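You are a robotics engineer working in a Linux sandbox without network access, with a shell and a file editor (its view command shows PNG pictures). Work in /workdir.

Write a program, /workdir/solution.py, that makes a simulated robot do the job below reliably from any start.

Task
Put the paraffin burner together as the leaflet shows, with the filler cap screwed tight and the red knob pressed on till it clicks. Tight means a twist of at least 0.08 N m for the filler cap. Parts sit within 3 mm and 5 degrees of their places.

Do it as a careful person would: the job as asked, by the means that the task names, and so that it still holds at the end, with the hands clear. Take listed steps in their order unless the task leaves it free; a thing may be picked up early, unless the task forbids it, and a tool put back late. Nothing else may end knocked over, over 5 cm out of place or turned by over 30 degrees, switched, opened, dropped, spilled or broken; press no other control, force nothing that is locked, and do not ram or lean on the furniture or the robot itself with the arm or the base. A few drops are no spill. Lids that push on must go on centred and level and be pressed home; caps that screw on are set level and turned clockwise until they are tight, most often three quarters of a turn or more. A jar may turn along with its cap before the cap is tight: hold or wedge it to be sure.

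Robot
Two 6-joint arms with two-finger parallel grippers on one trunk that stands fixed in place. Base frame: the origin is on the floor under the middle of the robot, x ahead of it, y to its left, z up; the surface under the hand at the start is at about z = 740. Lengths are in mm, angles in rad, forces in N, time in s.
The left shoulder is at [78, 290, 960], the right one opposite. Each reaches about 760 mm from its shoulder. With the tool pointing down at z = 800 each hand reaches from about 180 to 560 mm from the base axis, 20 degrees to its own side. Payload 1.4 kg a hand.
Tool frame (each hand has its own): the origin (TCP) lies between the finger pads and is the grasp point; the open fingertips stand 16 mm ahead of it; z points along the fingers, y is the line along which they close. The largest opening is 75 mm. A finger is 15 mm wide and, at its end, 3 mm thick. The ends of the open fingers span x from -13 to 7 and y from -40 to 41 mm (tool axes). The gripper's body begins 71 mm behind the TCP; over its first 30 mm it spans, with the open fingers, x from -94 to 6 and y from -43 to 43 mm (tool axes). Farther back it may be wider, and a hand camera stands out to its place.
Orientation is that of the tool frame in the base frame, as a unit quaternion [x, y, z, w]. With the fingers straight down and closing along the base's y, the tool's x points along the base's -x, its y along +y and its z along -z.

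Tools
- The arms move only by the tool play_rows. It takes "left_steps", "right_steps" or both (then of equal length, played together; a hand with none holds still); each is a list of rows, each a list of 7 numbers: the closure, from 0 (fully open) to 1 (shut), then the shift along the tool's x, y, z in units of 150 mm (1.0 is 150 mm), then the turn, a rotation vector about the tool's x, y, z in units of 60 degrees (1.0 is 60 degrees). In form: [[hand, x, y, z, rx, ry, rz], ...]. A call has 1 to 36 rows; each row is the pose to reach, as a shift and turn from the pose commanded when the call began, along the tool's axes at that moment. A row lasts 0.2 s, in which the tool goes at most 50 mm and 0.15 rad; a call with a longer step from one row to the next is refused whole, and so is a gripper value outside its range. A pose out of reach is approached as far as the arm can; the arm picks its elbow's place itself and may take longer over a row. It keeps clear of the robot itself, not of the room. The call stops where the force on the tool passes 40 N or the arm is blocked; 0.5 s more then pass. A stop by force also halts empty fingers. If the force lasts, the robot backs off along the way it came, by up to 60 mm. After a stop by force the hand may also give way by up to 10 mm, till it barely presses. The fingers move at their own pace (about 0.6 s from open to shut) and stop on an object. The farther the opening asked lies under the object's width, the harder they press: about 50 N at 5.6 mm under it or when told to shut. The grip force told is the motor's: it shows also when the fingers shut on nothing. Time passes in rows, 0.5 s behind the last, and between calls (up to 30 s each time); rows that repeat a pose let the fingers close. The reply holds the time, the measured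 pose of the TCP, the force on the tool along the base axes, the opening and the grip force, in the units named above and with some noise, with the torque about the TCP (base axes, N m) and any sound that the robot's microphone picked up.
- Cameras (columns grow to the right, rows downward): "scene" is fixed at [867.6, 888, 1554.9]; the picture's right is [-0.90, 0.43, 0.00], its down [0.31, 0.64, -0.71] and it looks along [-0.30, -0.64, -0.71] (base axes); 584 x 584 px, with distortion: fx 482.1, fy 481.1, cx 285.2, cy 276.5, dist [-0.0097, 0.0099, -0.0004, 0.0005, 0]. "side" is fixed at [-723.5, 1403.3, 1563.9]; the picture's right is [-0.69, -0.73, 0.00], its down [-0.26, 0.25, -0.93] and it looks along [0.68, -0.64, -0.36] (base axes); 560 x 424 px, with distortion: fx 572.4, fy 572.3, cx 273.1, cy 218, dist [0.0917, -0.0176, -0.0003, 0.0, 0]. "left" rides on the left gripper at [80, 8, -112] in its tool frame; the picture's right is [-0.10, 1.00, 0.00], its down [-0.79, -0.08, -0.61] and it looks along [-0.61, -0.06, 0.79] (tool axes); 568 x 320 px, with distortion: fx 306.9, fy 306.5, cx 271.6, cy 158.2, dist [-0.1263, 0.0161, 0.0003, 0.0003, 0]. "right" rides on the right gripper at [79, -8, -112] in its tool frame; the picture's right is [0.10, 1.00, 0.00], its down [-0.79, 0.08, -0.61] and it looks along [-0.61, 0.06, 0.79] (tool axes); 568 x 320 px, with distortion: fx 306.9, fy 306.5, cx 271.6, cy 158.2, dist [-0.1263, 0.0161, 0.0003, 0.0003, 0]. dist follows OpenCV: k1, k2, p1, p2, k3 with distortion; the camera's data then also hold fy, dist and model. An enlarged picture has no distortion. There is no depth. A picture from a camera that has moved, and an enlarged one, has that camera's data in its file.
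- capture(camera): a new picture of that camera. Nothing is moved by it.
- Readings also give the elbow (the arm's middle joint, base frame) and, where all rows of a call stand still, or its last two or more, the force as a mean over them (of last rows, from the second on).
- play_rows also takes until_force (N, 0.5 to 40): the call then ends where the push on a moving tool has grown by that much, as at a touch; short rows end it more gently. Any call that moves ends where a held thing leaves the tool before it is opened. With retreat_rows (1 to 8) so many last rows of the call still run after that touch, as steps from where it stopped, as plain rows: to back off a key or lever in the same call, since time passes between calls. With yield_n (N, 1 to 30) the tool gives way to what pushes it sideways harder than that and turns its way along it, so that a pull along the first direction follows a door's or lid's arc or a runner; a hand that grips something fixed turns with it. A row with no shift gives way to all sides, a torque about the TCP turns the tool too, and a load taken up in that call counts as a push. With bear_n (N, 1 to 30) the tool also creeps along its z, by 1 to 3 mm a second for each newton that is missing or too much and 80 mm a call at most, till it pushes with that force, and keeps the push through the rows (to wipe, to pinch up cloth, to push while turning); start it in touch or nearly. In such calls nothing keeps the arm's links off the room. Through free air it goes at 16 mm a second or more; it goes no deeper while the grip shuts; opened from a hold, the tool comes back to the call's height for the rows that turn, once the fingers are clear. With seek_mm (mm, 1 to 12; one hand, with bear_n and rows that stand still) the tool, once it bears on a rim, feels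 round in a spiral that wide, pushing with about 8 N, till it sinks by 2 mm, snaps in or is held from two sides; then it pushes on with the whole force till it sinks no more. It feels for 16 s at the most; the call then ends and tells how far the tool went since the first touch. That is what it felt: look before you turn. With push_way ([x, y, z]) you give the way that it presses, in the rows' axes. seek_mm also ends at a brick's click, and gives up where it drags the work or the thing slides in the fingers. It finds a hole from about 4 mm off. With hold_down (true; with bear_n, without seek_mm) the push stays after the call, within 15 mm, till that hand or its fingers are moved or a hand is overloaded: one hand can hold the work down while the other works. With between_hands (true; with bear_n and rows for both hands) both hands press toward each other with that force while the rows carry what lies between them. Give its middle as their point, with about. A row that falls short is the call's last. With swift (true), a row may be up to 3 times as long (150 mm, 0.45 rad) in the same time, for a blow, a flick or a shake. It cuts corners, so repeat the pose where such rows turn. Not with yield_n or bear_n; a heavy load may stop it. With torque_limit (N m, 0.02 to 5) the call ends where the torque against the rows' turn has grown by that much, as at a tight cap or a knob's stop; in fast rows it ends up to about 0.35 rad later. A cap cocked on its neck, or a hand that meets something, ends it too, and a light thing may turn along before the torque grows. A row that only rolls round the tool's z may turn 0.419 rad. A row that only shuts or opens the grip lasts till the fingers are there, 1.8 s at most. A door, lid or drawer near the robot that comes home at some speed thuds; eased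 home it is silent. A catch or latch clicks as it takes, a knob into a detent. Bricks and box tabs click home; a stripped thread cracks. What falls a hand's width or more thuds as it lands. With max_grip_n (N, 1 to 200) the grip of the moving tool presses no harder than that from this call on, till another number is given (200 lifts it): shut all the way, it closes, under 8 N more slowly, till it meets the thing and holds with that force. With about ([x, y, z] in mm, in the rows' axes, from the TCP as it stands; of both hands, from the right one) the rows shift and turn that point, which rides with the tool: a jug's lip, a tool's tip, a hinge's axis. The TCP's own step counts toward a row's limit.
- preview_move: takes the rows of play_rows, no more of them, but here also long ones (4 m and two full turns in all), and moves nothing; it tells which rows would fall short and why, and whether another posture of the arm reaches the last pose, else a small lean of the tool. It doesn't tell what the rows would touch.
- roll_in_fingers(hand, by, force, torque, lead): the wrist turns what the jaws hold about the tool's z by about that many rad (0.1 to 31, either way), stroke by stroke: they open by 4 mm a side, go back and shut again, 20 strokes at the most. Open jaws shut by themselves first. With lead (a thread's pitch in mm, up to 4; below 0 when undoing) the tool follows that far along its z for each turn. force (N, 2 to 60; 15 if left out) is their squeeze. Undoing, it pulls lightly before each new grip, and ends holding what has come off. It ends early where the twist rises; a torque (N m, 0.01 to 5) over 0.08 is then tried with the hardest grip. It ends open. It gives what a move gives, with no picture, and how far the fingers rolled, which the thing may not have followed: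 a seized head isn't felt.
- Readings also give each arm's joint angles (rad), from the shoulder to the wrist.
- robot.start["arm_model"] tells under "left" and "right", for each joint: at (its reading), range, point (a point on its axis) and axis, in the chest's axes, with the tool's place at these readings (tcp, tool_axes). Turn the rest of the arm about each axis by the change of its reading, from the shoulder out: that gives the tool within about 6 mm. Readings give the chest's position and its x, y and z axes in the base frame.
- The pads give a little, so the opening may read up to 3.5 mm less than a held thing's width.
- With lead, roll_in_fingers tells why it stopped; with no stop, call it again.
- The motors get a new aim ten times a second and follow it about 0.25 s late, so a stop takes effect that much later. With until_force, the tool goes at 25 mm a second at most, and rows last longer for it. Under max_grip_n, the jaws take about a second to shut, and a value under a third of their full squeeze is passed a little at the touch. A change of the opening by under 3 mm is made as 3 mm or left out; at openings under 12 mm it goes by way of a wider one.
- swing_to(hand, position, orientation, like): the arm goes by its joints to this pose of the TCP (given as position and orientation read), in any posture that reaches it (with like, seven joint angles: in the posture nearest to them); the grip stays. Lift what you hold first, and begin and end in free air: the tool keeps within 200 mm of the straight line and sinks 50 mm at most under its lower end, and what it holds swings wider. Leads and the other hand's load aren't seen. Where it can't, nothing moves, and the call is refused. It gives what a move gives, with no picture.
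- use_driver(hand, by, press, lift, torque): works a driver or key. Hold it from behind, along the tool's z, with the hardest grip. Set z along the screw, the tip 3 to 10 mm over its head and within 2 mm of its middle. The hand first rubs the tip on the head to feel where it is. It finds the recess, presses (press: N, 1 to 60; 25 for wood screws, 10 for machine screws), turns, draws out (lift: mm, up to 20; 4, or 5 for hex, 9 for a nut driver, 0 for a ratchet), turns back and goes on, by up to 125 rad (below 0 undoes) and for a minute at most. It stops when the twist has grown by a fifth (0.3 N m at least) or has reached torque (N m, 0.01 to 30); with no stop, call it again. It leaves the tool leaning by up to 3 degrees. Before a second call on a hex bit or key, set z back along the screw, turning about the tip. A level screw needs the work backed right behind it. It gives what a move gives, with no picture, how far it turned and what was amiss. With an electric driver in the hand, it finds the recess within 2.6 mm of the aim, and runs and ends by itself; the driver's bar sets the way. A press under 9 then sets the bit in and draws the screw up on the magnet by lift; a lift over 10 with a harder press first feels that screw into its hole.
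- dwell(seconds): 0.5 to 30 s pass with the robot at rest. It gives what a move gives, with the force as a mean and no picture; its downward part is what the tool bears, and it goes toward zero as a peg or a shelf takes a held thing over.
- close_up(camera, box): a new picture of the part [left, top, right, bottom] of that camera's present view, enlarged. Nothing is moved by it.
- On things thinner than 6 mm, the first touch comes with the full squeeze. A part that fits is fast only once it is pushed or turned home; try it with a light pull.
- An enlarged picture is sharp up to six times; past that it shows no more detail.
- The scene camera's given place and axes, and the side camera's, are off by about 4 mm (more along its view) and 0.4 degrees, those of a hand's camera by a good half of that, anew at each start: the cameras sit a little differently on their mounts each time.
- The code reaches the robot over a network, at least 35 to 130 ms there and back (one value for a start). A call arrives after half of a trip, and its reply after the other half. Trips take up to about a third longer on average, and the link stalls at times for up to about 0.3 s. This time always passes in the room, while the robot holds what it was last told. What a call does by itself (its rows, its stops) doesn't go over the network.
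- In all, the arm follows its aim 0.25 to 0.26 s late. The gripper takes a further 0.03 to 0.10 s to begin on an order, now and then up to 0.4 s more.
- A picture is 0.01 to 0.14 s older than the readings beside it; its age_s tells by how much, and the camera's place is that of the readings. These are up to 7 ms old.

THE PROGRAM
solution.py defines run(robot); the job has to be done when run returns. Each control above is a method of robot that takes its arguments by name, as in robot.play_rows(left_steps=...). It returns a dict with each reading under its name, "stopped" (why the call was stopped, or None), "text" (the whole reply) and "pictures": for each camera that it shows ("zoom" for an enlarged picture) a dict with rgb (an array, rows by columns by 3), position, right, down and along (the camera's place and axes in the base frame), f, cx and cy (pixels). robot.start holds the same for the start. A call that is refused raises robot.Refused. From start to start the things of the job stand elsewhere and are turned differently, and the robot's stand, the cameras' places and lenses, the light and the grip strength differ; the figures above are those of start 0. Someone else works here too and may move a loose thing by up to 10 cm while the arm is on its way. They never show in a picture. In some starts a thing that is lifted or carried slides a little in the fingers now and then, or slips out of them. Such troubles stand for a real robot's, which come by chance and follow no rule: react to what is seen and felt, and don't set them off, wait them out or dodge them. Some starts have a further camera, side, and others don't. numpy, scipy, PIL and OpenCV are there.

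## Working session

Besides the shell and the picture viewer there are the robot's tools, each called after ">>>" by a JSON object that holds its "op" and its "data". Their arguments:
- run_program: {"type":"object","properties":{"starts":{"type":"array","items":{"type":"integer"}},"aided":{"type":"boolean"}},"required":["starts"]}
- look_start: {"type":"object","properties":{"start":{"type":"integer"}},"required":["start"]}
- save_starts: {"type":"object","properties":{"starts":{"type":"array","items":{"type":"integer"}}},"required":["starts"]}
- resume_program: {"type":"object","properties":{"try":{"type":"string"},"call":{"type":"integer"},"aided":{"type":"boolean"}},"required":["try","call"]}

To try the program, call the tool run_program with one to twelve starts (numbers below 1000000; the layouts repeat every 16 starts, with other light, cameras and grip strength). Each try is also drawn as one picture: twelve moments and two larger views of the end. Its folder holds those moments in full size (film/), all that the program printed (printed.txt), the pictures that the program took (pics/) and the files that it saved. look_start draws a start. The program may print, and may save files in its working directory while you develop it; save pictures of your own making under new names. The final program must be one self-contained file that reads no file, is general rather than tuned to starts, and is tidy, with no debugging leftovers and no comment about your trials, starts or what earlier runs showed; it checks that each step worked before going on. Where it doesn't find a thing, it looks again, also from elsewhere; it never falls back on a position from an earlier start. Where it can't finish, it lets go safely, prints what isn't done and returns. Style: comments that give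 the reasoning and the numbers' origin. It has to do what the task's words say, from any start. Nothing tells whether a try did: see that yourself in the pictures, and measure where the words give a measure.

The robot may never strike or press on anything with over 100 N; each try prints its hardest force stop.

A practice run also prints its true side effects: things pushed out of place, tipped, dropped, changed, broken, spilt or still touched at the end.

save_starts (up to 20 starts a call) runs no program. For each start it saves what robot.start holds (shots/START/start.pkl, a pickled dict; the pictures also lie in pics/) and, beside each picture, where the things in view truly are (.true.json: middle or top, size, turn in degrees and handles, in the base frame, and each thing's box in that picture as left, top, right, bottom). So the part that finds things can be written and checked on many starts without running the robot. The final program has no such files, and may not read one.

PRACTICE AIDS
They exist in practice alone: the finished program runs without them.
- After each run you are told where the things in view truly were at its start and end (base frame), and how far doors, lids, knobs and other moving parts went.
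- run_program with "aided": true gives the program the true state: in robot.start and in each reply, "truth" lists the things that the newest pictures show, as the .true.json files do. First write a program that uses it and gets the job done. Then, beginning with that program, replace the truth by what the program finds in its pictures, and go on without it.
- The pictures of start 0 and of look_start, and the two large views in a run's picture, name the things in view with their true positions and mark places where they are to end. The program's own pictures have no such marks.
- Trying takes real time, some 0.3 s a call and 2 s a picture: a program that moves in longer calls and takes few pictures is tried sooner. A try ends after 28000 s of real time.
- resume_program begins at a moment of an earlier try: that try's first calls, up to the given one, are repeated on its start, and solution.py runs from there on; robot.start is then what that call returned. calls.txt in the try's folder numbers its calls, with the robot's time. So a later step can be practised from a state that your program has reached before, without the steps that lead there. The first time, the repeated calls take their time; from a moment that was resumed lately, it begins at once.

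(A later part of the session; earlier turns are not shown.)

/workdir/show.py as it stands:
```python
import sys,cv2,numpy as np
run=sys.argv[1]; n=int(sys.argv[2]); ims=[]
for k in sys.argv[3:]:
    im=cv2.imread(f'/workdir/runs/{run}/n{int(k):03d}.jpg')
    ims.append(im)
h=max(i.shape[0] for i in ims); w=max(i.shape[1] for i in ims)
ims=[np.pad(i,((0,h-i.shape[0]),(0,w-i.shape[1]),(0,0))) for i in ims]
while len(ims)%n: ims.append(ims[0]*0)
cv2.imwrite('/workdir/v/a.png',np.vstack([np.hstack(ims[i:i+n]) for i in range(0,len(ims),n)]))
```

>>> {"op": "run_program", "data": {"starts": [6,13], "aided": true}}

```text
start 6: the program crashed; ended at 718 s after 265 calls; force stops 0; side effects: ps collar is still touched; picture: runs/008_start6/film.png
truly, at the start (base frame, mm): paraffin burner tank middle [570.0, 270.0, 791.0], turned -90.0 degrees; burner wick middle [541.0, 95.0, 762.0], turned 83.0 degrees; burner collar middle [372.0, 53.0, 758.0], turned 122.0 degrees; narrow flame tube middle [503.0, -161.0, 773.0], turned 116.0 degrees; wide flame tube middle [404.0, 325.0, 780.0], turned 32.0 degrees; burner jacket middle [399.0, 166.0, 780.0], turned -163.0 degrees; flame spreader middle [483.0, -88.0, 754.0], turned -118.0 degrees; burner leg middle [607.0, -72.0, 819.0], turned -70.0 degrees; burner leg middle [624.0, -119.0, 819.0], turned -70.0 degrees; burner leg middle [642.0, -166.0, 819.0], turned -70.0 degrees; pot stand middle [526.0, 622.0, 753.0], turned 30.0 degrees; filler cap middle [341.0, 451.0, 749.0], turned 144.0 degrees; wick knob middle [539.0, 428.0, 749.0], turned 114.0 degrees; leg holder middle [624.0, -119.0, 756.0], turned -70.0 degrees
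truly, at the end (base frame, mm): paraffin burner tank middle [570.0, 270.0, 791.0], turned -90.0 degrees; burner wick middle [571.0, 271.0, 817.0], turned 90.0 degrees; burner collar middle [630.0, 286.0, 825.0], turned 166.0 degrees; narrow flame tube middle [503.0, -161.0, 773.0], turned 116.0 degrees; wide flame tube middle [404.0, 325.0, 780.0], turned 32.0 degrees; burner jacket middle [399.0, 166.0, 780.0], turned -163.0 degrees; flame spreader middle [483.0, -88.0, 754.0], turned -118.0 degrees; burner leg middle [607.0, -72.0, 819.0], turned -70.0 degrees; burner leg middle [624.0, -119.0, 819.0], turned -70.0 degrees; burner leg middle [642.0, -166.0, 819.0], turned -70.0 degrees; pot stand middle [526.0, 622.0, 753.0], turned 30.0 degrees; filler cap middle [508.0, 270.0, 806.0], turned 109.0 degrees; wick knob middle [601.0, 217.0, 811.0], turned 92.0 degrees; burner leaflet middle [829.0, 300.0, 873.0], turned -106.0 degrees; leg holder middle [624.0, -119.0, 756.0], turned -70.0 degrees
 5. ] M [-0.08, 0.08, -0.04] dq [  51.26 -105.71  282.22 -159.55   38.31    5.64] w 11.8
[  697| 683]     first [ 10.66  -3.2  105.76] tilt [-2.77 -1.51] F [ 2.1 -1.9 11.1] M [-0.05, 0.19, -0.04] dq [  52.19  -67.13  287.21 -188.13   38.62    6.51] w 11.8
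[  701| 691]     wiggle [ 11.24  -2.6  106.06] tilt [-2.93 -1.87] F [-1.6 -0.1  9.5] M [-0.09, 0.18, 0.0] dq [  51.4   -61.96  277.56 -176.64   36.36    3.77] w 11.8
[  705| 698]     wiggle [ 11.17  -1.86 106.16] tilt [-2.91 -1.96] F [-0.9 -1.6  9.3] M [-0.05, 0.16, -0.02] dq [  51.8   -63.66  280.89 -177.27   34.5     2.14] w 11.8
[  708| 704]     second [ 13.56   4.65 102.68] tilt [-4.35 -4.43] F [-8.1 -0.5 23.1] M [-0.05, 0.06, 0.01] dq [  53.91   52.55  276.9  -239.49   32.18    3.31] w 12.1
[  712| 710]     press 5 [  7.2   27.28 107.18] tilt [-4.55 -1.95] F [-1.5 -1.8  0.8] M [-0.04, 0.07, 0.04] dq [  42.35 -108.37  302.04 -153.39   28.64   -9.83] w 12.1
[  713| 713]     press 10 [  4.63  32.29 104.66] tilt [-4.54 -2.31] F [ 2.5 -1.5  8.2] M [-0.07, 0.07, 0.02] dq [  50.21  -86.71  331.08 -130.21   33.24   -5.49] w 12.1
[  715| 715]     eased [  1.65  36.23 106.3 ] tilt [-3.97 -2.74] F [-6.5 -1.1 -1. ] M [-0.02, -0.05, 0.03] dq [  54.35 -143.17  333.31 -176.08   17.77   -0.13] w 12.1
[  715| 716] #52 sight collar 0.51 334 [-2.77  2.92  1.49] 0.04 577 [0.34 2.21 3.34] | part 0.09 407 dhold [-1.15  0.1   0.97  0.08 -0.03 -0.  ]
[  715| 716]     off [ 2.9  34.22  7.36] tilt [-3.89 -2.75] sd [0.46 0.41 0.2  0.5  0.58 0.01]
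[  717| 719]   REPLY left ["left hand out of reach, approached as far as the arm can: row 3 (row 3: the arm can't take that pose from this posture; short by 5.0 mm and 0.0 rad)"]
Traceback (most recent call last):
  File "solution.py", line 1249, in run
    job.mount(arm, part, pitch)
    ~~~~~~~~~^^^^^^^^^^^^^^^^^^
  File "solution.py", line 1204, in mount
    arm.go(backed(arm.T, 55))
    ~~~~~~^^^^^^^^^^^^^^^^^^^
  File "solution.py", line 671, in go
    return self.play(self.steps([self.joints(T) + lag for T in poses], stride), **options)
                                 ~~~~~~~~~~~^^^
  File "solution.py", line 610, in joints
    raise Trouble("the %s hand can't reach %s" % (self.name, T[:3, 3].round()))
<run_path>.Trouble: the left hand can't reach [616. 310. 923.]

start 13: the program crashed; ended at 1363 s after 512 calls; force stops 0; side effects: ps stand is still touched; picture: runs/008_start13/film.png
truly, at the start (base frame, mm): paraffin burner tank middle [534.0, 136.0, 791.0], turned -102.0 degrees; burner wick middle [581.0, -83.0, 762.0], turned 3.0 degrees; burner collar middle [385.0, -38.0, 758.0], turned -124.0 degrees; narrow flame tube middle [363.0, -340.0, 773.0], turned -48.0 degrees; wide flame tube middle [358.0, 197.0, 780.0], turned -36.0 degrees; burner jacket middle [253.0, -167.0, 780.0], turned -174.0 degrees; flame spreader middle [644.0, -294.0, 754.0], turned 102.0 degrees; burner leg middle [467.0, -155.0, 819.0], turned -83.0 degrees; burner leg middle [473.0, -205.0, 819.0], turned -83.0 degrees; burner leg middle [479.0, -254.0, 819.0], turned -83.0 degrees; pot stand middle [631.0, 411.0, 753.0], turned 91.0 degrees; filler cap middle [346.0, 275.0, 749.0], turned -165.0 degrees; wick knob middle [462.0, 395.0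, 749.0], turned -117.0 degrees; leg holder middle [473.0, -205.0, 756.0], turned -83.0 degrees
truly, at the end (base frame, mm): paraffin burner tank middle [534.0, 136.0, 791.0], turned -102.0 degrees; burner wick middle [533.0, 136.0, 817.0], turned 5.0 degrees; burner collar middle [533.0, 136.0, 813.0], turned -96.0 degrees; narrow flame tube middle [363.0, -340.0, 773.0], turned -48.0 degrees; wide flame tube middle [533.0, 135.0, 863.0], turned -32.0 degrees; burner jacket middle [532.0, 136.0, 857.0], turned -110.0 degrees; flame spreader middle [644.0, -294.0, 754.0], turned 102.0 degrees; burner leg middle [606.0, 120.0, 864.0], turned -41.0 degrees; burner leg middle [511.0, 206.0, 864.0], turned -44.0 degrees; burner leg middle [484.0, 81.0, 864.0], turned -58.0 degrees; pot stand middle [414.0, 117.0, 964.0], turned 33.0 degrees; filler cap middle [473.0, 149.0, 806.0], turned 121.0 degrees; wick knob middle [553.0, 77.0, 811.0], turned -153.0 degrees; leg holder middle [471.0, -200.0, 756.0], turned -84.0 degrees; burner leaflet middle [790.0, 37.0, 873.0], turned -100.0 degrees
.63   6.4  -19.53   2.73   5.01] w 12.2
[ 1295|1469]     second [ 6.91  5.46 58.53] tilt [-1.03 -1.2 ] F [0.8 0.8 1.4] M [0.02, -0.04, -0.04] dq [-0.96  5.95 13.35 -1.8   1.32  6.81] w 12.4
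[ 1297|1475]     press 5 [-4.99 -5.38 42.22] tilt [1.42 1.05] F [-1.7  0.6  1.2] M [-0.05, -0.18, -0.03] dq [ 1.07 16.   14.26 61.77  0.82  1.86] w 12.2
[ 1299|1482]     press 10 [-5.68 -6.97 40.65] tilt [1.88 1.07] F [-0.6  1.7  6.1] M [-0.04, -0.08, -0.02] dq [ -5.61  42.06  37.03 145.17 -11.86   0.55] w 12.2
[ 1301|1487]     eased [-4.79 -4.7  42.9 ] tilt [1.52 0.86] F [-0.3  1.3  0.1] M [0.02, -0.11, -0.01] dq [-1.76  4.17  6.21 18.72 -6.78  1.83] w 12.2
[ 1301|1489] #105 sight leg 0.57 272 [-1.63 -1.45  1.03] 0.39 947 [-1.68  0.86 -1.33] | part 0.63 136 dhold [ 7.14  0.33  0.54  0.17 -2.7  -0.  ]
[ 1301|1489]     off [  0.14   0.5  -36.21] tilt [-0.36 -1.4 ] sd [0.53 0.4  0.41 0.31 0.43 0.01]
[ 1306|1501] #106 after leg 0.57 [ 0.    0.01 52.81] [-0.01 -0.  ]
[ 1306|1502] [([534.0, 136.0, 791.0], [740.0, 843.0], 0), ([606.0, 120.0, 864.0], [795.0, 934.0], 0), ([511.0, 206.0, 864.0], [795.0, 934.0], 0), ([484.0, 81.0, 864.0], [795.0, 934.0], 0)]
[ 1306|1502] pot stand costs [ inf  inf  inf  inf 9.13 9.85 8.95 9.19 9.54  inf  inf]
[ 1318|1513] #107 see pot stand 0.53 [-4.29  4.54 -0.22]
[ 1322|1516] #108 see pot stand 0.61 [ 0.94 -2.54  0.56]
[ 1325|1518] grasp miss [-0.02  1.19  0.41 -0.25 -0.04 -0.16]
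[ 1327|1520] width 5.7 53.5 [-0.28  1.39  0.23 -0.15 -0.17 -0.04]
[ 1353|1556] #109 under pot stand 0.47
[ 1363|1567] #110 under pot stand 0.57
Traceback (most recent call last):
  File "solution.py", line 1249, in run
    job.mount(arm, part, pitch)
    ~~~~~~~~~^^^^^^^^^^^^^^^^^^
  File "solution.py", line 1141, in mount
    if not self.travel(arm, raised(S, self.over(part)) @ inv(arm.hold)):
           ~~~~~~~~~~~^^^^^^^^^^^^^^^^^^^^^^^^^^^^^^^^^^^^^^^^^^^^^^^^^
  File "solution.py", line 941, in travel
    if polite and not other.load and self.room.gaps(arm, [arm.joints(goal)], body)[-1, 0] < 40:
                                                          ~~~~~~~~~~^^^^^^
  File "solution.py", line 610, in joints
    raise Trouble("the %s hand can't reach %s" % (self.name, T[:3, 3].round()))
<run_path>.Trouble: the left hand can't reach [491. 146. 978.]
```

```bash
cd /workdir && cut -c14-215 runs/008_start6/printed.txt | head -130
```

```text
#1 cal 0.68
#2 cal 0.71
#3 cal 0.63
#4 cal 0.71
#5 cal 0.71
#6 cal 0.19
#7 cal 0.16
#8 cal 0.18
#9 cal 0.11
#10 cal 0.11
cal [-0.05  0.19 -0.35 -3.47 -0.82 -0.25] [0. 0. 0. 0. 0. 0.] [-0.88  0.08  3.1 ] [0. 0. 0.] [586.36 267.51  -1.05 742.06]
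true tank [570. 270. 740.] -1.05
knob costs [ inf  inf  inf  inf  inf 7.16 7.66 8.09 9.2   inf  inf]
#11 see knob 0.18 [-1.73 -7.1  -0.08]
#12 see knob 0.29 [8.85 0.1  0.03]
#13 see knob 0.67 [17.89 -2.78  0.39]
#14 see knob 0.75 [-1.31  1.61  0.43]
grasp miss [ 0.19 -0.57  1.3   0.07 -0.04  0.1 ]
width 25.1 35.7 [-2.68  0.78  1.51 -0.01 -0.63  0.09]
#15 under knob 0.05
#16 under knob 0.27
observer 0.41 True
#17 sight knob 0.69 265 [0.11 0.73 0.62] 0.07 494 [ 0.54 -3.37 -5.63] | part 0.43 117 dhold [-0.42 -0.11  0.36  0.12 -0.32  0.  ]
    off [ 2.4  -2.56 22.22] tilt [-0.4  -0.12] sd [0.39 0.2  0.26 0.53 0.77 0.01]
#18 sight knob 0.75 197 [0.53 0.86 0.23] 0.09 315 [-0.45 -0.19 -0.2 ] | part 0.56 96 dhold [ 0.32 -0.09 -0.18 -0.04  0.01  0.  ]
    off [ 0.45 -1.    6.26] tilt [-0.12 -0.08] sd [0.37 0.21 0.19 0.54 0.73 0.01]
#19 sight knob 0.78 198 [-0.57 -1.44  0.33] 0.09 290 [-0.29  0.47  1.18] | part 0.64 79 dhold [ 0.12 -0.01 -0.08 -0.01 -0.04 -0.  ]
    off [-3.96  4.45  3.15] tilt [ 0.13 -0.06] sd [0.83 0.22 0.5  0.56 0.71 0.01]
    hover [ 0.13 -0.09 75.33] tilt [0.12 0.48] F [-0.3  0.1 -0.5] M [0.01, 0.02, 0.0] dq [  2.84  -0.41  12.83 -15.38  10.07   4.79] w 25.1
    first [ 0.85  0.62 61.91] tilt [-0.02  0.17] F [0.3 0.2 1.7] M [-0.07, 0.03, 0.04] dq [  1.94   4.16   9.06 -10.09   7.7    2.96] w 25.1
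    second [ 1.13  0.68 62.19] tilt [-0.19 -0.06] F [4.1 0.  2.8] M [-0.01, 0.06, -0.02] dq [  1.69  14.95   8.13 -15.14   8.41   4.57] w 25.1
    press 6 [ 0.68 -0.2  60.69] tilt [ 0.01 -0.21] F [-5.4  1.7  5.6] M [-0.02, 0.0, -0.04] dq [-1.95 43.21 10.21 44.63  0.34 -0.2 ] w 25.1
    press 12 [-0.84 -0.44 60.35] tilt [0.18 0.3 ] F [ 1.5  1.  11.4] M [-0.02, -0.09, -0.02] dq [ 1.12 76.9  45.14 64.99  8.37 -0.07] w 25.1
  REPLY left ['heard: snap']
    press 18 [-2.73 -1.03 58.71] tilt [0.49 0.71] F [ 1.   0.5 18. ] M [0.02, -0.27, -0.04] dq [  3.23 111.51  72.49  87.41  14.71   0.38] w 25.1
    press 24 [-3.74 -4.9  56.19] tilt [0.92 1.1 ] F [-3.5  0.9 23.7] M [0.02, -0.31, -0.06] dq [ -0.23 154.52  79.71 117.45  17.88  -0.58] w 25.1
    press 30 [-6.95 -6.87 49.3 ] tilt [1.49 1.85] F [-1.1  1.6 29.4] M [-0.03, -0.16, 0.0] dq [  2.56 181.85  98.06 140.09  24.57   3.71] w 25.1
    eased [-0.85  1.54 61.07] tilt [-0.19  0.07] F [ 5.1 -0.4  3.9] M [0.05, -0.06, 0.02] dq [ 4.25 18.7   8.33 16.06  4.3   0.06] w 25.1
#20 sight knob 0.84 89 [-0.17 -1.05  0.03] 0.12 119 [-0.31 -0.6  -1.41] | part 0.59 93 dhold [-0.14  0.03  0.24  0.01 -0.09  0.  ]
    off [ -0.14  -0.28 -11.01] tilt [-0.28 -0.1 ] sd [0.45 0.2  0.24 0.54 0.7  0.01]
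#21 after knob 0.39 [-0.06 -0.07 61.11] [-0.2  -0.11]
[([570.0, 270.0, 791.0], [740.0, 843.0], 0), ([601.0, 216.0, 811.0], [801.0, 820.0], 0)]
filler cap costs [  inf 10.86  9.    8.17  8.82  9.37  9.83 10.37 11.18   inf   inf]
#22 see filler cap 0.15 [11.78 -1.02  0.05]
#23 see filler cap 0.7 [12.11  0.74 -0.5 ]
#24 see filler cap 0.61 [15.72 -0.92  0.91]
#25 see filler cap 0.69 [-0.17  0.02  0.72]
grasp miss [ 1.18 -0.64  0.34 -0.09  0.33  0.04]
width 31.3 16.1 [ 1.03 -0.07  1.09 -0.    0.38  0.04]
#26 under filler cap 0.17
#27 under filler cap 0.03
observer 0.62 True
#28 sight filler cap 0.63 438 [ 0.3   0.67 -0.31] 0.06 420 [4.05 1.12 5.95] | part 0.59 117 dhold [-0.3  -0.19 -0.86  0.08 -0.29 -0.  ]
    off [ 2.7  -1.81 21.57] tilt [-0.38 -0.53] sd [0.33 0.2  0.29 0.54 0.53 0.01]
#29 sight filler cap 0.58 267 [ 0.45  0.63 -0.41] 0.08 308 [ 0.8  -1.04 -3.27] | part 0.42 156 dhold [ 0.19  0.02 -0.12  0.05 -0.12 -0.  ]
    off [-0.51  0.25  5.04] tilt [0.17 0.26] sd [0.47 0.2  0.45 0.53 0.55 0.01]
    hover [-0.51  0.25 74.04] tilt [0.17 0.26] F [-1.9  0.  -1. ] M [-0.04, -0.01, 0.01] dq [ -3.05   0.12  12.62 -13.12   2.59   1.03] w 31.3
    first [ 0.84  1.2  63.06] tilt [-0.05  0.01] F [-0.4 -1.2  1.1] M [0.0, 0.05, 0.02] dq [ -3.97   7.65  23.78 -26.06   3.24  -0.07] w 31.3
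    second [ 1.08  1.59 62.06] tilt [-0.41 -0.51] F [ 0.5 -1.1 10. ] M [-0.04, -0.02, -0.01] dq [ -3.85  33.37  22.09 -39.09   3.24  -0.96] w 31.0
    press 5 [ 0.95  1.25 62.01] tilt [-0.61 -0.51] F [-3.7  0.3  4.9] M [0.06, -0.05, 0.03] dq [ 1.   30.75  6.77 -3.22  2.33  1.23] w 31.0
    press 10 [ 1.2   0.85 61.39] tilt [-0.58 -0.46] F [-1.3  0.7  8.3] M [0.01, -0.07, 0.03] dq [  0.13  56.49  20.35 -10.78   1.93   0.48] w 31.0
    eased [ 2.52  0.5  61.78] tilt [-0.36 -0.2 ] F [-4.9 -0.2  1.6] M [0.02, -0.11, -0.01] dq [ -2.92  10.16  18.13 -13.86   1.8   -0.82] w 31.0
#30 sight filler cap 0.6 164 [ 0.26 -0.07 -0.29] 0.06 177 [0.38 1.38 2.93] | part 0.52 136 dhold [-2.13 -0.01  0.89  0.04 -0.05  0.  ]
    off [-0.23 -0.18 -5.6 ] tilt [-0.34 -0.3 ] sd [0.38 0.2  0.37 0.54 0.53 0.01]
swings [-100.  -90.  -80.  -70.  -60.  -50.  -40.  -30.  -20.  -10.    0.   10.   20.   30.   40.   50.   60.   70.   80.   90.  100.]
stroke 0 -33.89 h -33.2 z [ 0.4  -0.7  -0.62] M [0.04, 0.01, 0.03] F [ 5.2 -0.4  4.4] dq [  0.64  13.59  18.57  -3.77   5.69 -12.28]
stroke 0 -68.27 h -67.86 z [-0.02  0.08 -1.41] M [-0.02, -0.04, 0.05] F [-0.3 -0.4  3.5] dq [-0.74 14.43 13.93 -1.55  0.28 -8.73]
stroke 0 -96.91 h -96.6 z [-0.68 -0.4  -2.49] M [-0.01, -0.04, 0.05] F [-2.8  0.1  3.8] dq [-0.96 13.27 11.8  -3.53  2.34 -7.43]
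[([570.0, 270.0, 791.0], [740.0, 843.0], 0, -90.0), ([508.0, 270.0, 811.0], [802.0, 820.0], 0, 9.0)]
stroke 1 31.25 h 31.77 z [-2.04 -1.72  0.08] M [0.09, 0.05, -0.02] F [-0.8 -0.9  0.8] dq [  0.42  16.8   15.39 -12.46   9.02  -8.43]
stroke 1 -31.78 h -31.14 z [-1.84  0.68 -0.62] M [0.09, -0.07, 0.01] F [-3.5 -1.   2.5] dq [ 1.35 17.05 11.9  -6.76  3.95 -9.43]
stroke 1 -94.81 h -94.45 z [-0.13  1.99 -1.63] M [0.0, 0.05, 0.03] F [-2.9  1.1  2.6] dq [ 2.58 14.67 12.3  -4.57  0.24 -4.  ]
[([570.0, 270.0, 791.0], [740.0, 843.0], 0, -90.0), ([508.0, 270.0, 810.0], [801.0, 819.0], 0, 175.0)]
stroke 2 31.25 h 32.02 z [-1.53 -0.77  0.19] M [-0.01, -0.01, 0.03] F [ 1.9 -0.2  4.5] dq [  1.58  16.26  16.94 -12.28   5.95 -11.32]
stroke 2 -31.78 h -31.27 z [-1.67  0.78 -0.66] M [0.04, -0.04, 0.07] F [ 1.9 -1.4  2.2] dq [  2.15  13.07  19.07 -12.85   5.85  -6.61]
stroke 2 -94.81 h -94.57 z [-0.52  1.77 -1.32] M [0.01, 0.08, 0.02] F [-2.2  0.4  1.4] dq [ 2.82 17.14  9.18 -4.24  2.32 -1.81]
[([570.0, 270.0, 791.0], [740.0, 843.0], 0, -90.0), ([508.0, 270.0, 808.0], [799.0, 817.0], 0, -19.0)]
stroke 3 31.25 h 31.93 z [-1.83 -1.29 -0.92] M [0.04, 0.02, 0.04] F [ 1.6 -0.3  5.1] dq [ -0.33  16.16  12.55  -8.25   3.75 -11.17]
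stroke 3 -31.78 h -31.03 z [-1.74  0.68 -1.82] M [-0.01, -0.01, 0.05] F [-3.   0.1  4.1] dq [  1.53  15.03  10.69  -3.4    3.66 -11.19]
stroke 3 -94.81 h -94.63 z [-0.9   1.06 -2.32] M [0.01, -0.22, 0.02] F [-5.5  0.4  2. ] dq [ 0.01 11.13 15.85 -9.85 -0.85 -3.56]
[([570.0, 270.0, 791.0], [740.0, 843.0], 0, -90.0), ([508.0, 270.0, 807.0], [797.0, 816.0], 0, 146.0)]
stroke 4 31.25 h 32.72 z [ 0.09 -0.46 -1.13] M [0.02, 0.07, 0.18] F [ 3.5 -1.5  2.8] dq [  2.63  20.34   4.14   6.13   3.83 -22.22]
stroke 4 -31.78 h -30.12 z [-3.    1.44 -1.83] M [0.05, -0.02, 0.13] F [ 3.3 -0.6  2.6] dq [  1.54  13.71  13.08  -8.18  -3.16 -26.31]
stroke 4 -94.81 h -92.99 z [-0.34  3.57 -2.58] M [0.03, -0.05, 0.18] F [-1.6  0.5  0.5] dq [  3.09  13.12  10.65   0.77  -7.01 -29.45]
[([570.0, 270.0, 791.0], [740.0, 843.0], 0, -90.0), ([508.0, 270.0, 806.0], [797.0, 815.0], 0, 107.0)]
  REPLY left ['stopped in row 12 (left hand): the torque grew by the amount asked; the commanded pose is now the measured one']
stroke 5 31.25 h 50.03 z [ 1.58  0.78 -0.65] M [-0.04, -0.13, -0.1] F [0.  0.6 1. ] dq [ 0.  0.  0.  0.  0. -0.]
[([570.0, 270.0, 791.0], [740.0, 843.0], 0, -90.0), ([508.0, 270.0, 806.0], [797.0, 815.0], 0, 109.0)]
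#31 after filler cap 0.37 [ 0.2  -0.61 58.29] [-0.04 -0.49]
[([570.0, 270.0, 791.0], [740.0, 843.0], 0), ([508.0, 270.0, 806.0], [797.0, 815.0], 0)]
wick costs [ inf  inf  inf  inf 3.93 4.12 4.38 5.11 5.87  inf  inf]
#32 see wick 0.18 [11.4  -5.93 -0.63]
#33 see wick 0.12 [ 8.19 -8.16  0.14]
#34 see wick 0.29 [16.97 -4.69 -0.03]
#35 see wick 0.49 [ 0.21 -0.73  1.7 ]
grasp miss [-0.56 -0.12 -0.97  0.03  0.15 -0.21]
width 37.5 16.7 [-1.11 -0.15  1.04  0.07 -0.25  0.15]
#36 under wick 0.09
#37 under wick 0.04
observer 0.69 False
#38 sight wick 0.71 322 [-1.77  1.12  1.29] 0.05 355 [ 5.56 -2.44  1.45] | part 0.43 211 dhold [-1.27 -0.35  1.61 -0.25  0.04  0.  ]
    off [ 2.46 -0.35 30.98] tilt [-0.44 -0.03] sd [0.36 0.16 0.28 0.29 0.39 0.01]
#39 sight wick 0.62 272 [0.07 1.17 0.52] 0.06 261 [0.46 1.88 2.62] | part 0.47 206 dhold [-0.02  0.    0.09 -0.03 -0.12  0.  ]
    off [-1.76 -4.69  1.61] tilt [0.12 0.27] sd [0.31 0.14 0.25 0.27 0.35 0.01]
#40 sight wick 0.67 313 [-1.09 -0.87  0.85] 0.06 277 [ 3.29 -1.93 -0.21] | part 0.44 214 dhold [-0.22 -0.06  0.08 -0.05  0.14  0.  ]
    off [-1.65  5.06  7.39] tilt [-0.48 -0.16] sd [0.24 0.15 0.22 0.29 0.38 0.01]
    hover [ 0.16  0.51 99.52] tilt [ 0.28 -0.23] F [4.6 0.  0.9] M [-0.02, 0.06, 0.01] dq [  1.72  -1.27   7.53 -11.08   3.43   6.56] w 37.5
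    first [ 0.27  0.28 83.18] tilt [ 0.34 -0.13] F [1.5 0.  0.9] M [0.0, 0.01, -0.05] dq [  1.31  -2.58  15.02 -19.27   3.31   6.17] w 37.5
    second [ 0.69  0.98 54.03] tilt [ 0.18 -0.3 ] F [0.5 1.1 4.4] M [-0.11, 0.08, -0.04] dq [  1.58   3.03  16.26 -22.11   3.38   4.42] w 37.5
    press 5 [-0.37  0.72 53.46] tilt [0.07 0.11] F [-4.6  0.2  4. ] M [-0.04, -0.08, 0.05] dq [ 3.64 27.44 21.89  7.55  4.13  1.15] w 37.5
    press 10 [ 0.01 -0.41 52.86] tilt [0.16 0.06] F [-2.5  0.3  9.3] M [-0.13, -0.12, 0.01] dq [ 1.11 61.27 30.51 25.5   0.59 -0.03] w 37.5
    eased [ 0.21  0.76 53.52] tilt [ 0.02 -0.13] F [-3.6 -0.2  1.5] M [-0.04, -0.05, -0.01] dq [ 2.12 18.85  7.52  9.28  2.99 -0.61] w 37.5
#41 sight wick 0.66 202 [-0.04  0.44  0.18] 0.07 210 [-0.69  0.41 -0.37] | part 0.47 120 dhold [-0.04  0.04  0.08 -0.04  0.14 -0.  ]
    off [  0.32  -0.24 -38.59] tilt [-0.02 -0.14] sd [0.63 0.22 0.44 0.35 0.71 0.01]
#42 after wick 0.37 [ 0.7   0.29 54.19] [-0.37 -0.34]
[([570.0, 270.0, 791.0], [740.0, 843.0], 0), ([570.0, 270.0, 817.0], [795.0, 839.0], 0)]
collar costs [ inf  inf  inf  inf 7.56 7.9  8.27 8.7  9.41  inf  inf]
  REPLY left ['left hand out of reach, approached as far as the arm can: row 7 (row 7: the arm would meet the other arm; short by 6.0 mm and 0.017 rad)']
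#43 see collar 0.15 [-0.71  2.08  0.15]
#44 see collar 0.13 [11.16 -2.97  0.08]
#45 see collar 0.59 [14.46 -4.66  2.69]
#46 see collar 0.66 [-0.5  -0.08  0.59]
grasp miss [-3.55  6.28 -5.52 -0.02 -1.49 -0.05]
width 11.8 17.6 [ 2.2   2.63 -3.97 -0.05 -0.31  0.04]
#47 under collar 0.17
#48 under collar 0.09
observer 0.69 True
#49 sight collar 0.4 395 [-9.85 -0.28 -0.42] 0.06 576 [-6.55 -0.34 -6.04] | part 0.09 452 dhold [-6.03 -0.15  6.87 -0.08 -0.62  0.  ]
    off [-14.77  34.86  38.55] tilt [0.86 0.71] sd [0.44 0.29 0.27 0.49 0.61 0.01]
#50 sight collar 0.44 332 [-1.3  -2.23 -0.66] 0.04 481 [ 2.2  -1.19  1.56] | part 0.0 0 dhold [ 0.  0.  0. -0. -0.  0.]
```

```bash
cd /workdir && grep -v "press \|eased\|^.\{13\}\[(" runs/008_start13/printed.txt | cut -c14-175 | head -215 | grep -v "under\|    off" | awk 'NR<=150'; python3 show.py 008_start6 2 1 4 6 7
```

```text
#1 cal 0.65
#2 cal 0.72
#3 cal 0.59
#4 cal 0.72
#5 cal 0.73
#6 cal 0.59
#7 cal 0.64
#8 cal 0.6
#9 cal 0.65
#10 cal 0.64
cal [-0.67  0.17  0.21  0.67 -1.77 -3.46] [ 0.12 -0.12  0.54 -0.01  0.71  2.37] [-0.91 -0.    1.08] [-0.02  0.51  0.69] [532.69 137.02  -1.26 740.8 ]
true tank [534. 136. 740.] -1.26
knob costs [ inf  inf  inf  inf 5.95 6.28 6.73 7.1  7.66  inf  inf]
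#11 see knob 0.69 [-6.19  3.72  0.21]
#12 see knob 0.73 [-6.29  3.76  0.39]
#13 see knob 0.71 [-5.02  1.7   0.26]
#14 see knob 0.78 [-0.66  2.22  0.19]
grasp miss [ 2.32 -0.59  0.47  0.01  0.22 -0.12]
width 25.1 37.4 [-0.21  0.49  0.67 -0.03  0.16  0.17]
observer 0.49 True
#17 sight knob 0.73 302 [-0.49 -1.66  1.11] 0.53 580 [-0.98  1.41 -0.56] | part 0.67 105 dhold [-0.33  0.67 -0.21 -0.   -0.4  -0.  ]
#18 sight knob 0.78 185 [-0.79 -1.86  0.91] 0.64 287 [-1.08  1.28 -0.42] | part 0.76 98 dhold [-0.17  0.    0.18 -0.01  0.04 -0.  ]
#19 sight knob 0.77 160 [-0.94 -1.86  0.95] 0.63 262 [-1.22  1.34 -0.31] | part 0.75 96 dhold [-0.01 -0.02 -0.01 -0.02  0.07  0.  ]
    hover [-1.5  -0.49 74.05] tilt [0.42 0.16] F [ 1.2 -0.9  0.2] M [0.03, 0.02, -0.02] dq [  0.53  -8.62   7.44 -10.19   2.16   2.98] w 24.8
    first [-0.32  0.77 67.52] tilt [-0.02 -0.29] F [-0.4  0.5  0.6] M [-0.01, 0.04, -0.01] dq [  0.55   2.96  12.47 -15.79   2.17   2.  ] w 24.8
    second [ 0.05  0.32 61.82] tilt [-0.09 -0.37] F [0.8 0.4 4.6] M [-0.06, 0.04, -0.02] dq [ -0.56  11.06  16.06 -25.52   1.77   0.96] w 24.8
  REPLY left ['heard: snap']
#20 sight knob 0.88 80 [-0.91 -0.8  -0.02] 0.62 127 [-1.44  1.04 -0.18] | part 0.76 91 dhold [ 0.01  0.02  0.12 -0.02 -0.09  0.  ]
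#21 after knob 0.69 [-0.04  0.11 61.02] [ 0.08 -0.31]
filler cap costs [10.56  9.6   7.88  8.66  8.85  8.82  9.25  9.93 10.5    inf   inf]
#22 see filler cap 0.64 [-3.49  2.62  0.7 ]
#23 see filler cap 0.7 [-4.82  2.71 -0.28]
#24 see filler cap 0.6 [-3.79  1.6   0.38]
#25 see filler cap 0.75 [-1.8  0.6  0.4]
grasp miss [ 0.83  0.86  0.42  0.44 -0.2  -0.22]
width 31.1 15.9 [ 0.64  1.95  1.87  0.15  0.08 -0.28]
observer 0.39 True
#28 sight filler cap 0.59 412 [-2.18 -1.01  0.21] 0.63 392 [-1.33  0.87 -0.76] | part 0.6 139 dhold [-0.73  0.63 -0.73  0.08 -0.09 -0.  ]
#29 sight filler cap 0.58 162 [-1.77 -1.58 -0.12] 0.64 227 [-1.53  0.28 -0.12] | part 0.63 140 dhold [ 0.11  0.07 -0.17  0.12 -0.01  0.  ]
#30 sight filler cap 0.57 178 [-1.15 -1.37  0.17] 0.63 230 [-1.56  0.23 -0.08] | part 0.65 139 dhold [ 0.02  0.01 -0.03  0.06 -0.04  0.  ]
    hover [ 0.98  0.09 73.93] tilt [-0.09  0.08] F [ 4.2 -1.4  0.3] M [0.02, 0.07, 0.02] dq [ 2.91  3.12  6.01 -3.56  7.96  0.12] w 31.1
    first [-0.55 -0.8  62.26] tilt [ 0.37 -0.14] F [-6.3  2.7  3. ] M [-0.03, -0.06, 0.02] dq [  0.8   14.92   4.86 -16.21  -0.69  -0.4 ] w 31.1
    second [-0.42 -0.59 61.55] tilt [ 0.39 -0.3 ] F [-2.7  1.7  8.3] M [-0.1, 0.01, 0.01] dq [  0.07  28.99  21.65 -45.1   -2.7   -1.14] w 31.1
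#31 sight filler cap 0.58 92 [-1.73 -1.82 -0.3 ] 0.67 148 [-1.79 -0.19 -0.11] | part 0.67 138 dhold [ 0.14 -0.03  0.02 -0.2  -0.29 -0.  ]
swings [-100.  -90.  -80.  -70.  -60.  -50.  -40.  -30.  -20.  -10.    0.   10.   20.   30.   40.   50.   60.   70.   80.   90.  100.]
stroke 0 -33.91 h -33.15 z [ 0.62  1.33 -0.58] M [-0.06, -0.01, -0.04] F [-4.2  1.3  3.5] dq [  2.21  15.08  14.47 -18.12  -3.4  -10.37]
stroke 0 -68.28 h -67.81 z [ 1.35 -0.05 -0.37] M [0.04, 0.2, 0.07] F [ 4.  -3.4  4.2] dq [ 1.75 19.01  9.16 -7.72 -8.39 -5.81]
stroke 0 -96.93 h -96.4 z [ 0.96 -0.64 -0.84] M [-0.03, 0.09, 0.04] F [ 3.7 -1.1  4.3] dq [  1.    15.37  13.9   -3.8  -14.29  -7.61]
stroke 1 31.25 h 31.99 z [-2.94  2.22 -2.76] M [0.02, -0.11, 0.04] F [-4.3 -0.4  0.9] dq [  3.    10.47  13.56  -5.34  17.26 -10.5 ]
stroke 1 -31.78 h -31.09 z [-0.09  1.59 -2.71] M [0.13, -0.04, 0.02] F [ 1.1 -1.8  4.1] dq [  2.78  12.63   9.91 -12.75   7.29  -8.89]
stroke 1 -94.81 h -94.51 z [ 1.22  0.38 -3.42] M [0.04, 0.32, 0.02] F [ 4.3 -2.9  3.1] dq [ 2.12 13.9   4.29 -0.39 -9.75 -2.4 ]
stroke 2 31.25 h 31.71 z [-3.32  1.3  -4.16] M [-0.01, -0.02, 0.06] F [-3.3 -0.6  0.9] dq [ 1.6  11.23  6.46  2.19 20.26 -6.76]
stroke 2 -31.78 h -31.26 z [-0.78  0.74 -3.92] M [0.07, 0.06, 0.09] F [ 3.2 -2.9  4. ] dq [-1.17 11.67  6.27 -9.02  3.42 -9.9 ]
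stroke 2 -94.81 h -94.23 z [ 0.85 -0.28 -5.01] M [-0.03, -0.15, 0.03] F [-0.6 -1.4  1.8] dq [ 1.19  4.32 14.82 -8.47 -7.98 -8.27]
stroke 3 31.25 h 31.77 z [-1.75  0.33 -3.41] M [-0.05, 0.12, -0.01] F [ 6.6 -1.6  2.8] dq [-0.38 12.36  8.82  5.67 17.12 -9.74]
stroke 3 -31.78 h -31.37 z [ 0.83  2.72 -3.53] M [0.04, 0.03, 0.07] F [ 3.1 -2.   2.4] dq [  3.83  10.24  10.92 -10.35   3.26  -2.92]
stroke 3 -94.81 h -94.0 z [ 0.62 -0.3  -4.79] M [-0.02, -0.17, -0.02] F [-0.4 -0.3  1.7] dq [  2.14   3.    18.72 -12.86  -5.11 -11.31]
stroke 4 31.25 h 33.31 z [-0.45  1.33 -3.99] M [-0.08, -0.02, 0.23] F [-2.4 -0.2  1.9] dq [  3.9    7.51  15.37   1.61  14.99 -32.4 ]
stroke 4 -31.78 h -29.31 z [ 0.67 -0.12 -5.47] M [-0.04, -0.04, 0.23] F [-0.1 -1.   1.6] dq [  2.6    2.4   18.37  -7.85   7.48 -40.11]
stroke 4 -94.81 h -93.14 z [ 0.76  0.   -6.77] M [-0.06, 0.02, 0.3] F [ 3.6 -0.7  1.5] dq [  3.75   1.6   13.27  -2.03  -2.24 -24.76]
  REPLY left ['stopped in row 11 (left hand): the torque grew by the amount asked; the commanded pose is now the measured one']
stroke 5 31.25 h 58.01 z [ 0.57  1.76 -3.12] M [-0.01, -0.05, -0.11] F [ 3.7 -1.2  2.9] dq [ 0.  0.  0. -0.  0. -0.]
#32 after filler cap 0.58 [ 0.28 -0.35 57.2 ] [ 0.34 -0.24]
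wick costs [ inf  inf  inf  inf  inf  inf  inf 4.5  4.95  inf  inf]
#33 see wick 0.43 [0.15 1.06 1.26]
#34 see wick 0.5 [-1.24  0.26  1.21]
#35 see wick 0.45 [-1.32 -2.42  0.5 ]
#36 see wick 0.38 [ 1.02 -1.13  1.42]
grasp miss [-1.41 -1.44  1.26 -0.13 -0.25  0.24]
width 37.3 16.2 [-1.55 -1.72  2.53 -0.25 -0.47 -0.16]
observer 0.23 True
#39 sight wick 0.73 377 [-0.4  -0.05  0.52] 0.55 566 [-0.98  0.99 -0.64] | part 0.56 228 dhold [-1.68  0.48  2.3  -0.1  -0.66 -0.  ]
#40 sight wick 0.75 295 [-1.17 -0.7  -0.13] 0.53 401 [-1.05  1.05 -0.59] | part 0.47 220 dhold [-0.25  0.03  0.03 -0.2   0.14 -0.  ]
#41 sight wick 0.75 290 [-0.85  0.07  0.36] 0.51 369 [-1.03  1.03 -0.55] | part 0.49 225 dhold [ 0.29 -0.14 -0.01  0.16 -0.02 -0.  ]
    hover [ 0.1  -0.41 95.77] tilt [-0.09 -0.09] F [ 0.6 -1.3  0.3] M [0.02, 0.02, -0.05] dq [ 1.22  4.68 -3.34  0.33 -1.5  -2.24] w 37.3
    first [ 0.22 -1.52 80.92] tilt [0.01 0.08] F [ 0.5 -0.6 -1.3] M [-0.02, -0.04, -0.04] dq [ 0.59  3.04 -3.64 -1.77  1.76  1.03] w 37.3
    second [ 0.11 -0.02 54.25] tilt [-0.02  0.04] F [-3.1  0.9  0.2] M [0.02, -0.07, 0.02] dq [  2.36   7.15   4.66 -13.28   1.29   0.6 ] w 37.3
#42 sight wick 0.46 194 [-2.18 -0.25 -0.33] 0.57 199 [-1.23  0.77 -0.15] | part 0.56 133 dhold [-0.29  0.27  0.28  0.05  0.32 -0.  ]
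#43 after wick 0.57 [ 0.14  0.3  54.74] [0.35 0.  ]
collar costs [ inf  inf  inf 6.81 6.82 7.16 7.54 8.06 8.55  inf  inf]
#44 see collar 0.61 [-3.32 -2.05  3.49]
#45 see collar 0.27 [-0.34 -5.81  1.54]
#46 see collar 0.44 [-1.42 -3.35  2.46]
#47 see collar 0.67 [-0.45  1.76  1.08]
grasp miss [ 0.31 -0.96 -1.25  0.01 -0.27 -0.15]
width 58.9 15.6 [ 1.25 -1.81  1.81  0.01  0.13  0.25]
observer 0.49 True
#50 sight collar 0.61 304 [-0.32 -1.02  0.66] 0.45 692 [ 1.45 -0.7  -1.06] | part 0.46 532 dhold [-0.47  0.56 -0.14 -0.4  -0.65  0.  ]
#51 sight collar 0.61 183 [-0.99 -1.55  0.35] 0.47 445 [ 1.31 -0.85 -0.89] | part 0.55 520 dhold [-0.15 -0.11  0.14 -0.1   0.02  0.  ]
#52 sight collar 0.63 172 [-0.64 -1.64  0.91] 0.48 442 [ 1.5  -0.68 -1.05] | part 0.52 525 dhold [ 0.07 -0.02 -0.08 -0.04  0.03  0.  ]
    hover [ -0.02   1.05 104.08] tilt [0.06 0.13] F [ 0.6 -0.7 -1.1] M [0.0, 0.02, 0.02] dq [  1.71 -13.05   5.18  -6.51   3.63   4.45] w 58.9
    first [-0.55  1.12 87.96] tilt [-0.02 -0.16] F [ 1.6 -0.7 -0.3] M [0.03, 0.03, -0.01] dq [  1.91  -0.79 -14.54   5.95   1.67   4.65] w 58.9
    second [-0.47  1.19 54.85] tilt [-0.15 -0.36] F [ 1.2 -0.1 -0.8] M [0.02, 0.01, -0.01] dq [  1.88   4.84 -10.04  -0.18   0.67   0.62] w 58.9
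#53 sight collar 0.59 362 [-1.68 -0.93 -0.12] 0.49 449 [ 0.74 -1.2  -0.65] | part 0.5 312 dhold [ 0.19  0.06  0.13  0.02 -0.33 -0.  ]
#54 after collar 0.53 [-0.31  0.08 54.83] [-0.12 -0.23]
narrow tube costs [ inf  inf  inf  inf  inf  inf  inf  inf  inf 4.96  inf]
#55 see narrow tube 0.26 [-0.74 -6.12  0.78]
#56 see narrow tube 0.24 [-3.79 -1.61 -0.27]
#57 see narrow tube 0.25 [-0.54 -6.1   0.48]
wide tube costs [ inf  inf  inf  inf 2.58 2.71 2.96 3.33 3.9  4.55 7.32]
#58 see wide tube 0.58 [-3.88  1.87  0.95]
#59 see wide tube 0.53 [-3.87  2.46 -0.06]
#60 see wide tube 0.73 [-3.74  0.62  1.17]
#61 see wide tube 0.62 [-0.08  1.5   0.38]
grasp miss [ 0.7   0.42  0.07  0.03 -0.24  0.18]
width 50.5 16.1 [ 1.32 -0.13  1.42  0.05  0.04  0.51]
observer 0.49 False
#64 sight wide tube 0.61 392 [-1.34 -0.32  0.84] 0.0 0 [0. 0. 0.] | part 0.39 295 dhold [-2.15  0.8  -0.15  0.04  0.45  0.  ]
#65 sight wide tube 0.62 373 [-1.62 -0.24  0.51] 0.0 0 [0.   0.   0.01] | part 0.4 260 dhold [ 2.13 -0.03 -0.75 -0.04 -0.43 -0.  ]
#66 sight wide tube 0.63 378 [-1.09  0.23  0.35] 0.0 0 [0.   0.01 0.01] | part 0.46 266 dhold [-1.77  0.    0.71 -0.    0.32 -0.  ]
    hover [-0.96  1.39 97.37] tilt [-0.01 -0.28] F [ 2.3 -0.6  0. ] M [0.0, 0.08, 0.01] dq [ 4.3   0.12 -7.98  0.11  0.82  0.82] w 50.5
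    first [ 4.44  5.93 90.25] tilt [-0.84 -1.81] F [ 5.2 -1.4  3.7] M [0.03, 0.14, -0.05] dq [-1.18 14.36  6.25  1.63 -4.37  0.38] w 50.5
    wiggle [ 4.8   7.7  89.57] tilt [-1.24 -2.15] F [ 5.2 -2.   2.6] M [0.08, 0.08, 0.01] dq [ 1.41 19.04 -6.5  18.69 -1.54  2.01] w 50.2
    wiggle [ 3.25  5.38 85.14] tilt [-0.28 -1.08] F [-4.1  1.   1.6] M [0.01, -0.07, 0.0] dq [  0.02  -5.14  22.83 -11.44  -4.29   0.56] w 50.2
    second [ 2.85  6.11 84.96] tilt [-0.64 -1.61] F [ 2.5 -0.4  5.3] M [0.03, 0.0, 0.0] dq [ 1.33 12.2  14.38 -9.29 -3.77  3.77] w 50.2
#67 sight wide tube 0.62 355 [-1.19  0.21 -0.31] 0.0 0 [0.   0.   0.01] | part 0.45 218 dhold [-0.76 -0.03  0.68  0.01  0.57 -0.  ]
#68 after wide tube 0.65 [ 0.1  -0.09 83.03] [-0.06  0.02]
jacket costs [ inf  inf  inf  inf 4.79 4.27 4.51 4.83 5.23 5.72 8.39]
#69 see jacket 0.23 [-3.71 -4.23  1.17]
#70 see jacket 0.37 [-1.54 -8.18  1.24]
#71 see jacket 0.31 [-0.42 -1.83  0.48]
grasp miss [ 0.09  0.19 -0.54 -0.12 -0.27  0.25]
width 59.7 16.3 [ 1.2  -0.01  1.46 -0.05 -0.    0.04]
observer 0.49 True
#74 sight jacket 0.63 134 [0.51 1.33 0.64] 0.52 283 [-1.13 -0.41 -0.17] | part 0.49 355 dhold [-6.17  0.39  5.9  -0.28 -0.88 -0.  ]
#75 sight jacket 0.63 100 [0.48 1.38 0.65] 0.62 187 [-1.16 -0.23  0.05] | part 0.57 340 dhold [ 0.43 -0.12 -0.37 -0.05 -0.01  0.  ]
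#76 sight jacket 0.64 106 [0.28 0.01 1.01] 0.62 199 [-1.16 -0.3   0.26] | part 0.56 343 dhold [-0.08 -0.01  0.08 -0.07  0.07 -0.  ]
    hover [  0.36  -1.13 165.9 ] tilt [0.06 0.31] F [ 3.3 -1.2  0.9] M [-0.01, 0.03, -0.02] dq [  1.98  -8.57  -3.17 -10.43   2.96   1.53] w 59.7
    first [  0.98  -0.39 150.49] tilt [0.05 0.31] F [ 2.8 -1.2 -0.4] M [0.01, 0.06, -0.05] dq [  2.08 -14.11   3.89 -11.87   3.95   3.38] w 59.7
    second [ 1.5  -1.15 81.14] tilt [-0.36 -0.24] F [-0.5  0.2  0.1] M [-0.01, 0.05, -0.04] dq [  0.18   4.67   2.31 -17.14   2.06  -0.29] w 59.7
#77 sight jacket 0.57 347 [-1.45 -1.11 -1.02] 0.52 327 [-1.56  1.39 -0.33] | part 0.51 195 dhold [ 0.76 -0.45 -0.73  0.01 -0.03  0.  ]
#78 after jacket 0.42 [-0.64 -0.68 76.8 ] [0.31 0.48]
spreader costs [inf inf inf inf inf inf inf inf inf inf inf]
leg costs [ inf  inf  inf  inf  inf  inf 3.31 3.27 3.73 4.38 5.47]
#79 see leg 0.43 [-3.31 -0.66  0.01]
#80 see leg 0.59 [-1.81  0.38 -0.04]
#81 see leg 0.41 [ 7.24 -6.32  0.66]
#82 see leg 0.38 [-3.14 -1.17 -0.37]
grasp miss [-2.86  1.98 -0.2   0.01 -0.36  0.35]
width 11.6 17.6 [-2.62  1.49  1.42 -0.07 -0.74 -0.25]
observer 0.6 True
#85 sight leg 0.19 14 [0.35 0.25 0.18] 0.37 824 [-1.46  0.39  0.12] | part 0.41 185 dhold [-2.92 -1.04 -0.03 -0.58 -1.43  0.  ]
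#86 sight leg 0.43 37 [-1.4   0.31 -1.71] 0.37 778 [-0.2  -0.59  0.04] | part 0.57 177 dhold [-0.94 -0.17  2.92 -0.36 -1.03  0.  ]
#87 sight leg 0.32 40 [-2.37 -1.07 -1.88] 0.35 775 [-0.22 -0.4   0.19] | part 0.6 169 dhold [-0.59 -0.1   2.83 -0.12 -0.11  0.  ]
    hover [ 1.3  -0.73 81.31] tilt [-0.13  0.1 ] F [-4.7  2.7 -0.7] M [-0.03, -0.03, -0.06] dq [-0.93  1.9  -2.86 -9.29  3.89  1.93] w 11.6
    first [ 1.82  2.79 70.4 ] tilt [-0.47 -0.36] F [1.4 0.7 0.2] M [-0.01, 0.0, 0.03] dq [ 2.33  3.07  3.8  -7.04  5.45  3.57] w 11.6
    second [ 3.26  6.95 57.28] tilt [-0.92 -0.96] F [-4.   1.   3.2] M [0.05, 0.1, 0.01] dq [  4.67   6.68  16.3  -10.14   5.69   3.81] w 11.6
#88 sight leg 0.34 124 [-2.29  1.11 -1.1 ] 0.35 655 [-1.02  0.75  0.11] | part 0.38 99 dhold [-2.45 -0.29  0.3   0.05  1.68 -0.  ]
#89 after leg 0.53 [-0.18 -0.07 54.94] [0.12 0.07]
leg costs [ inf  inf  inf  inf  inf  inf  inf 4.38 3.69 4.15 4.69]
```

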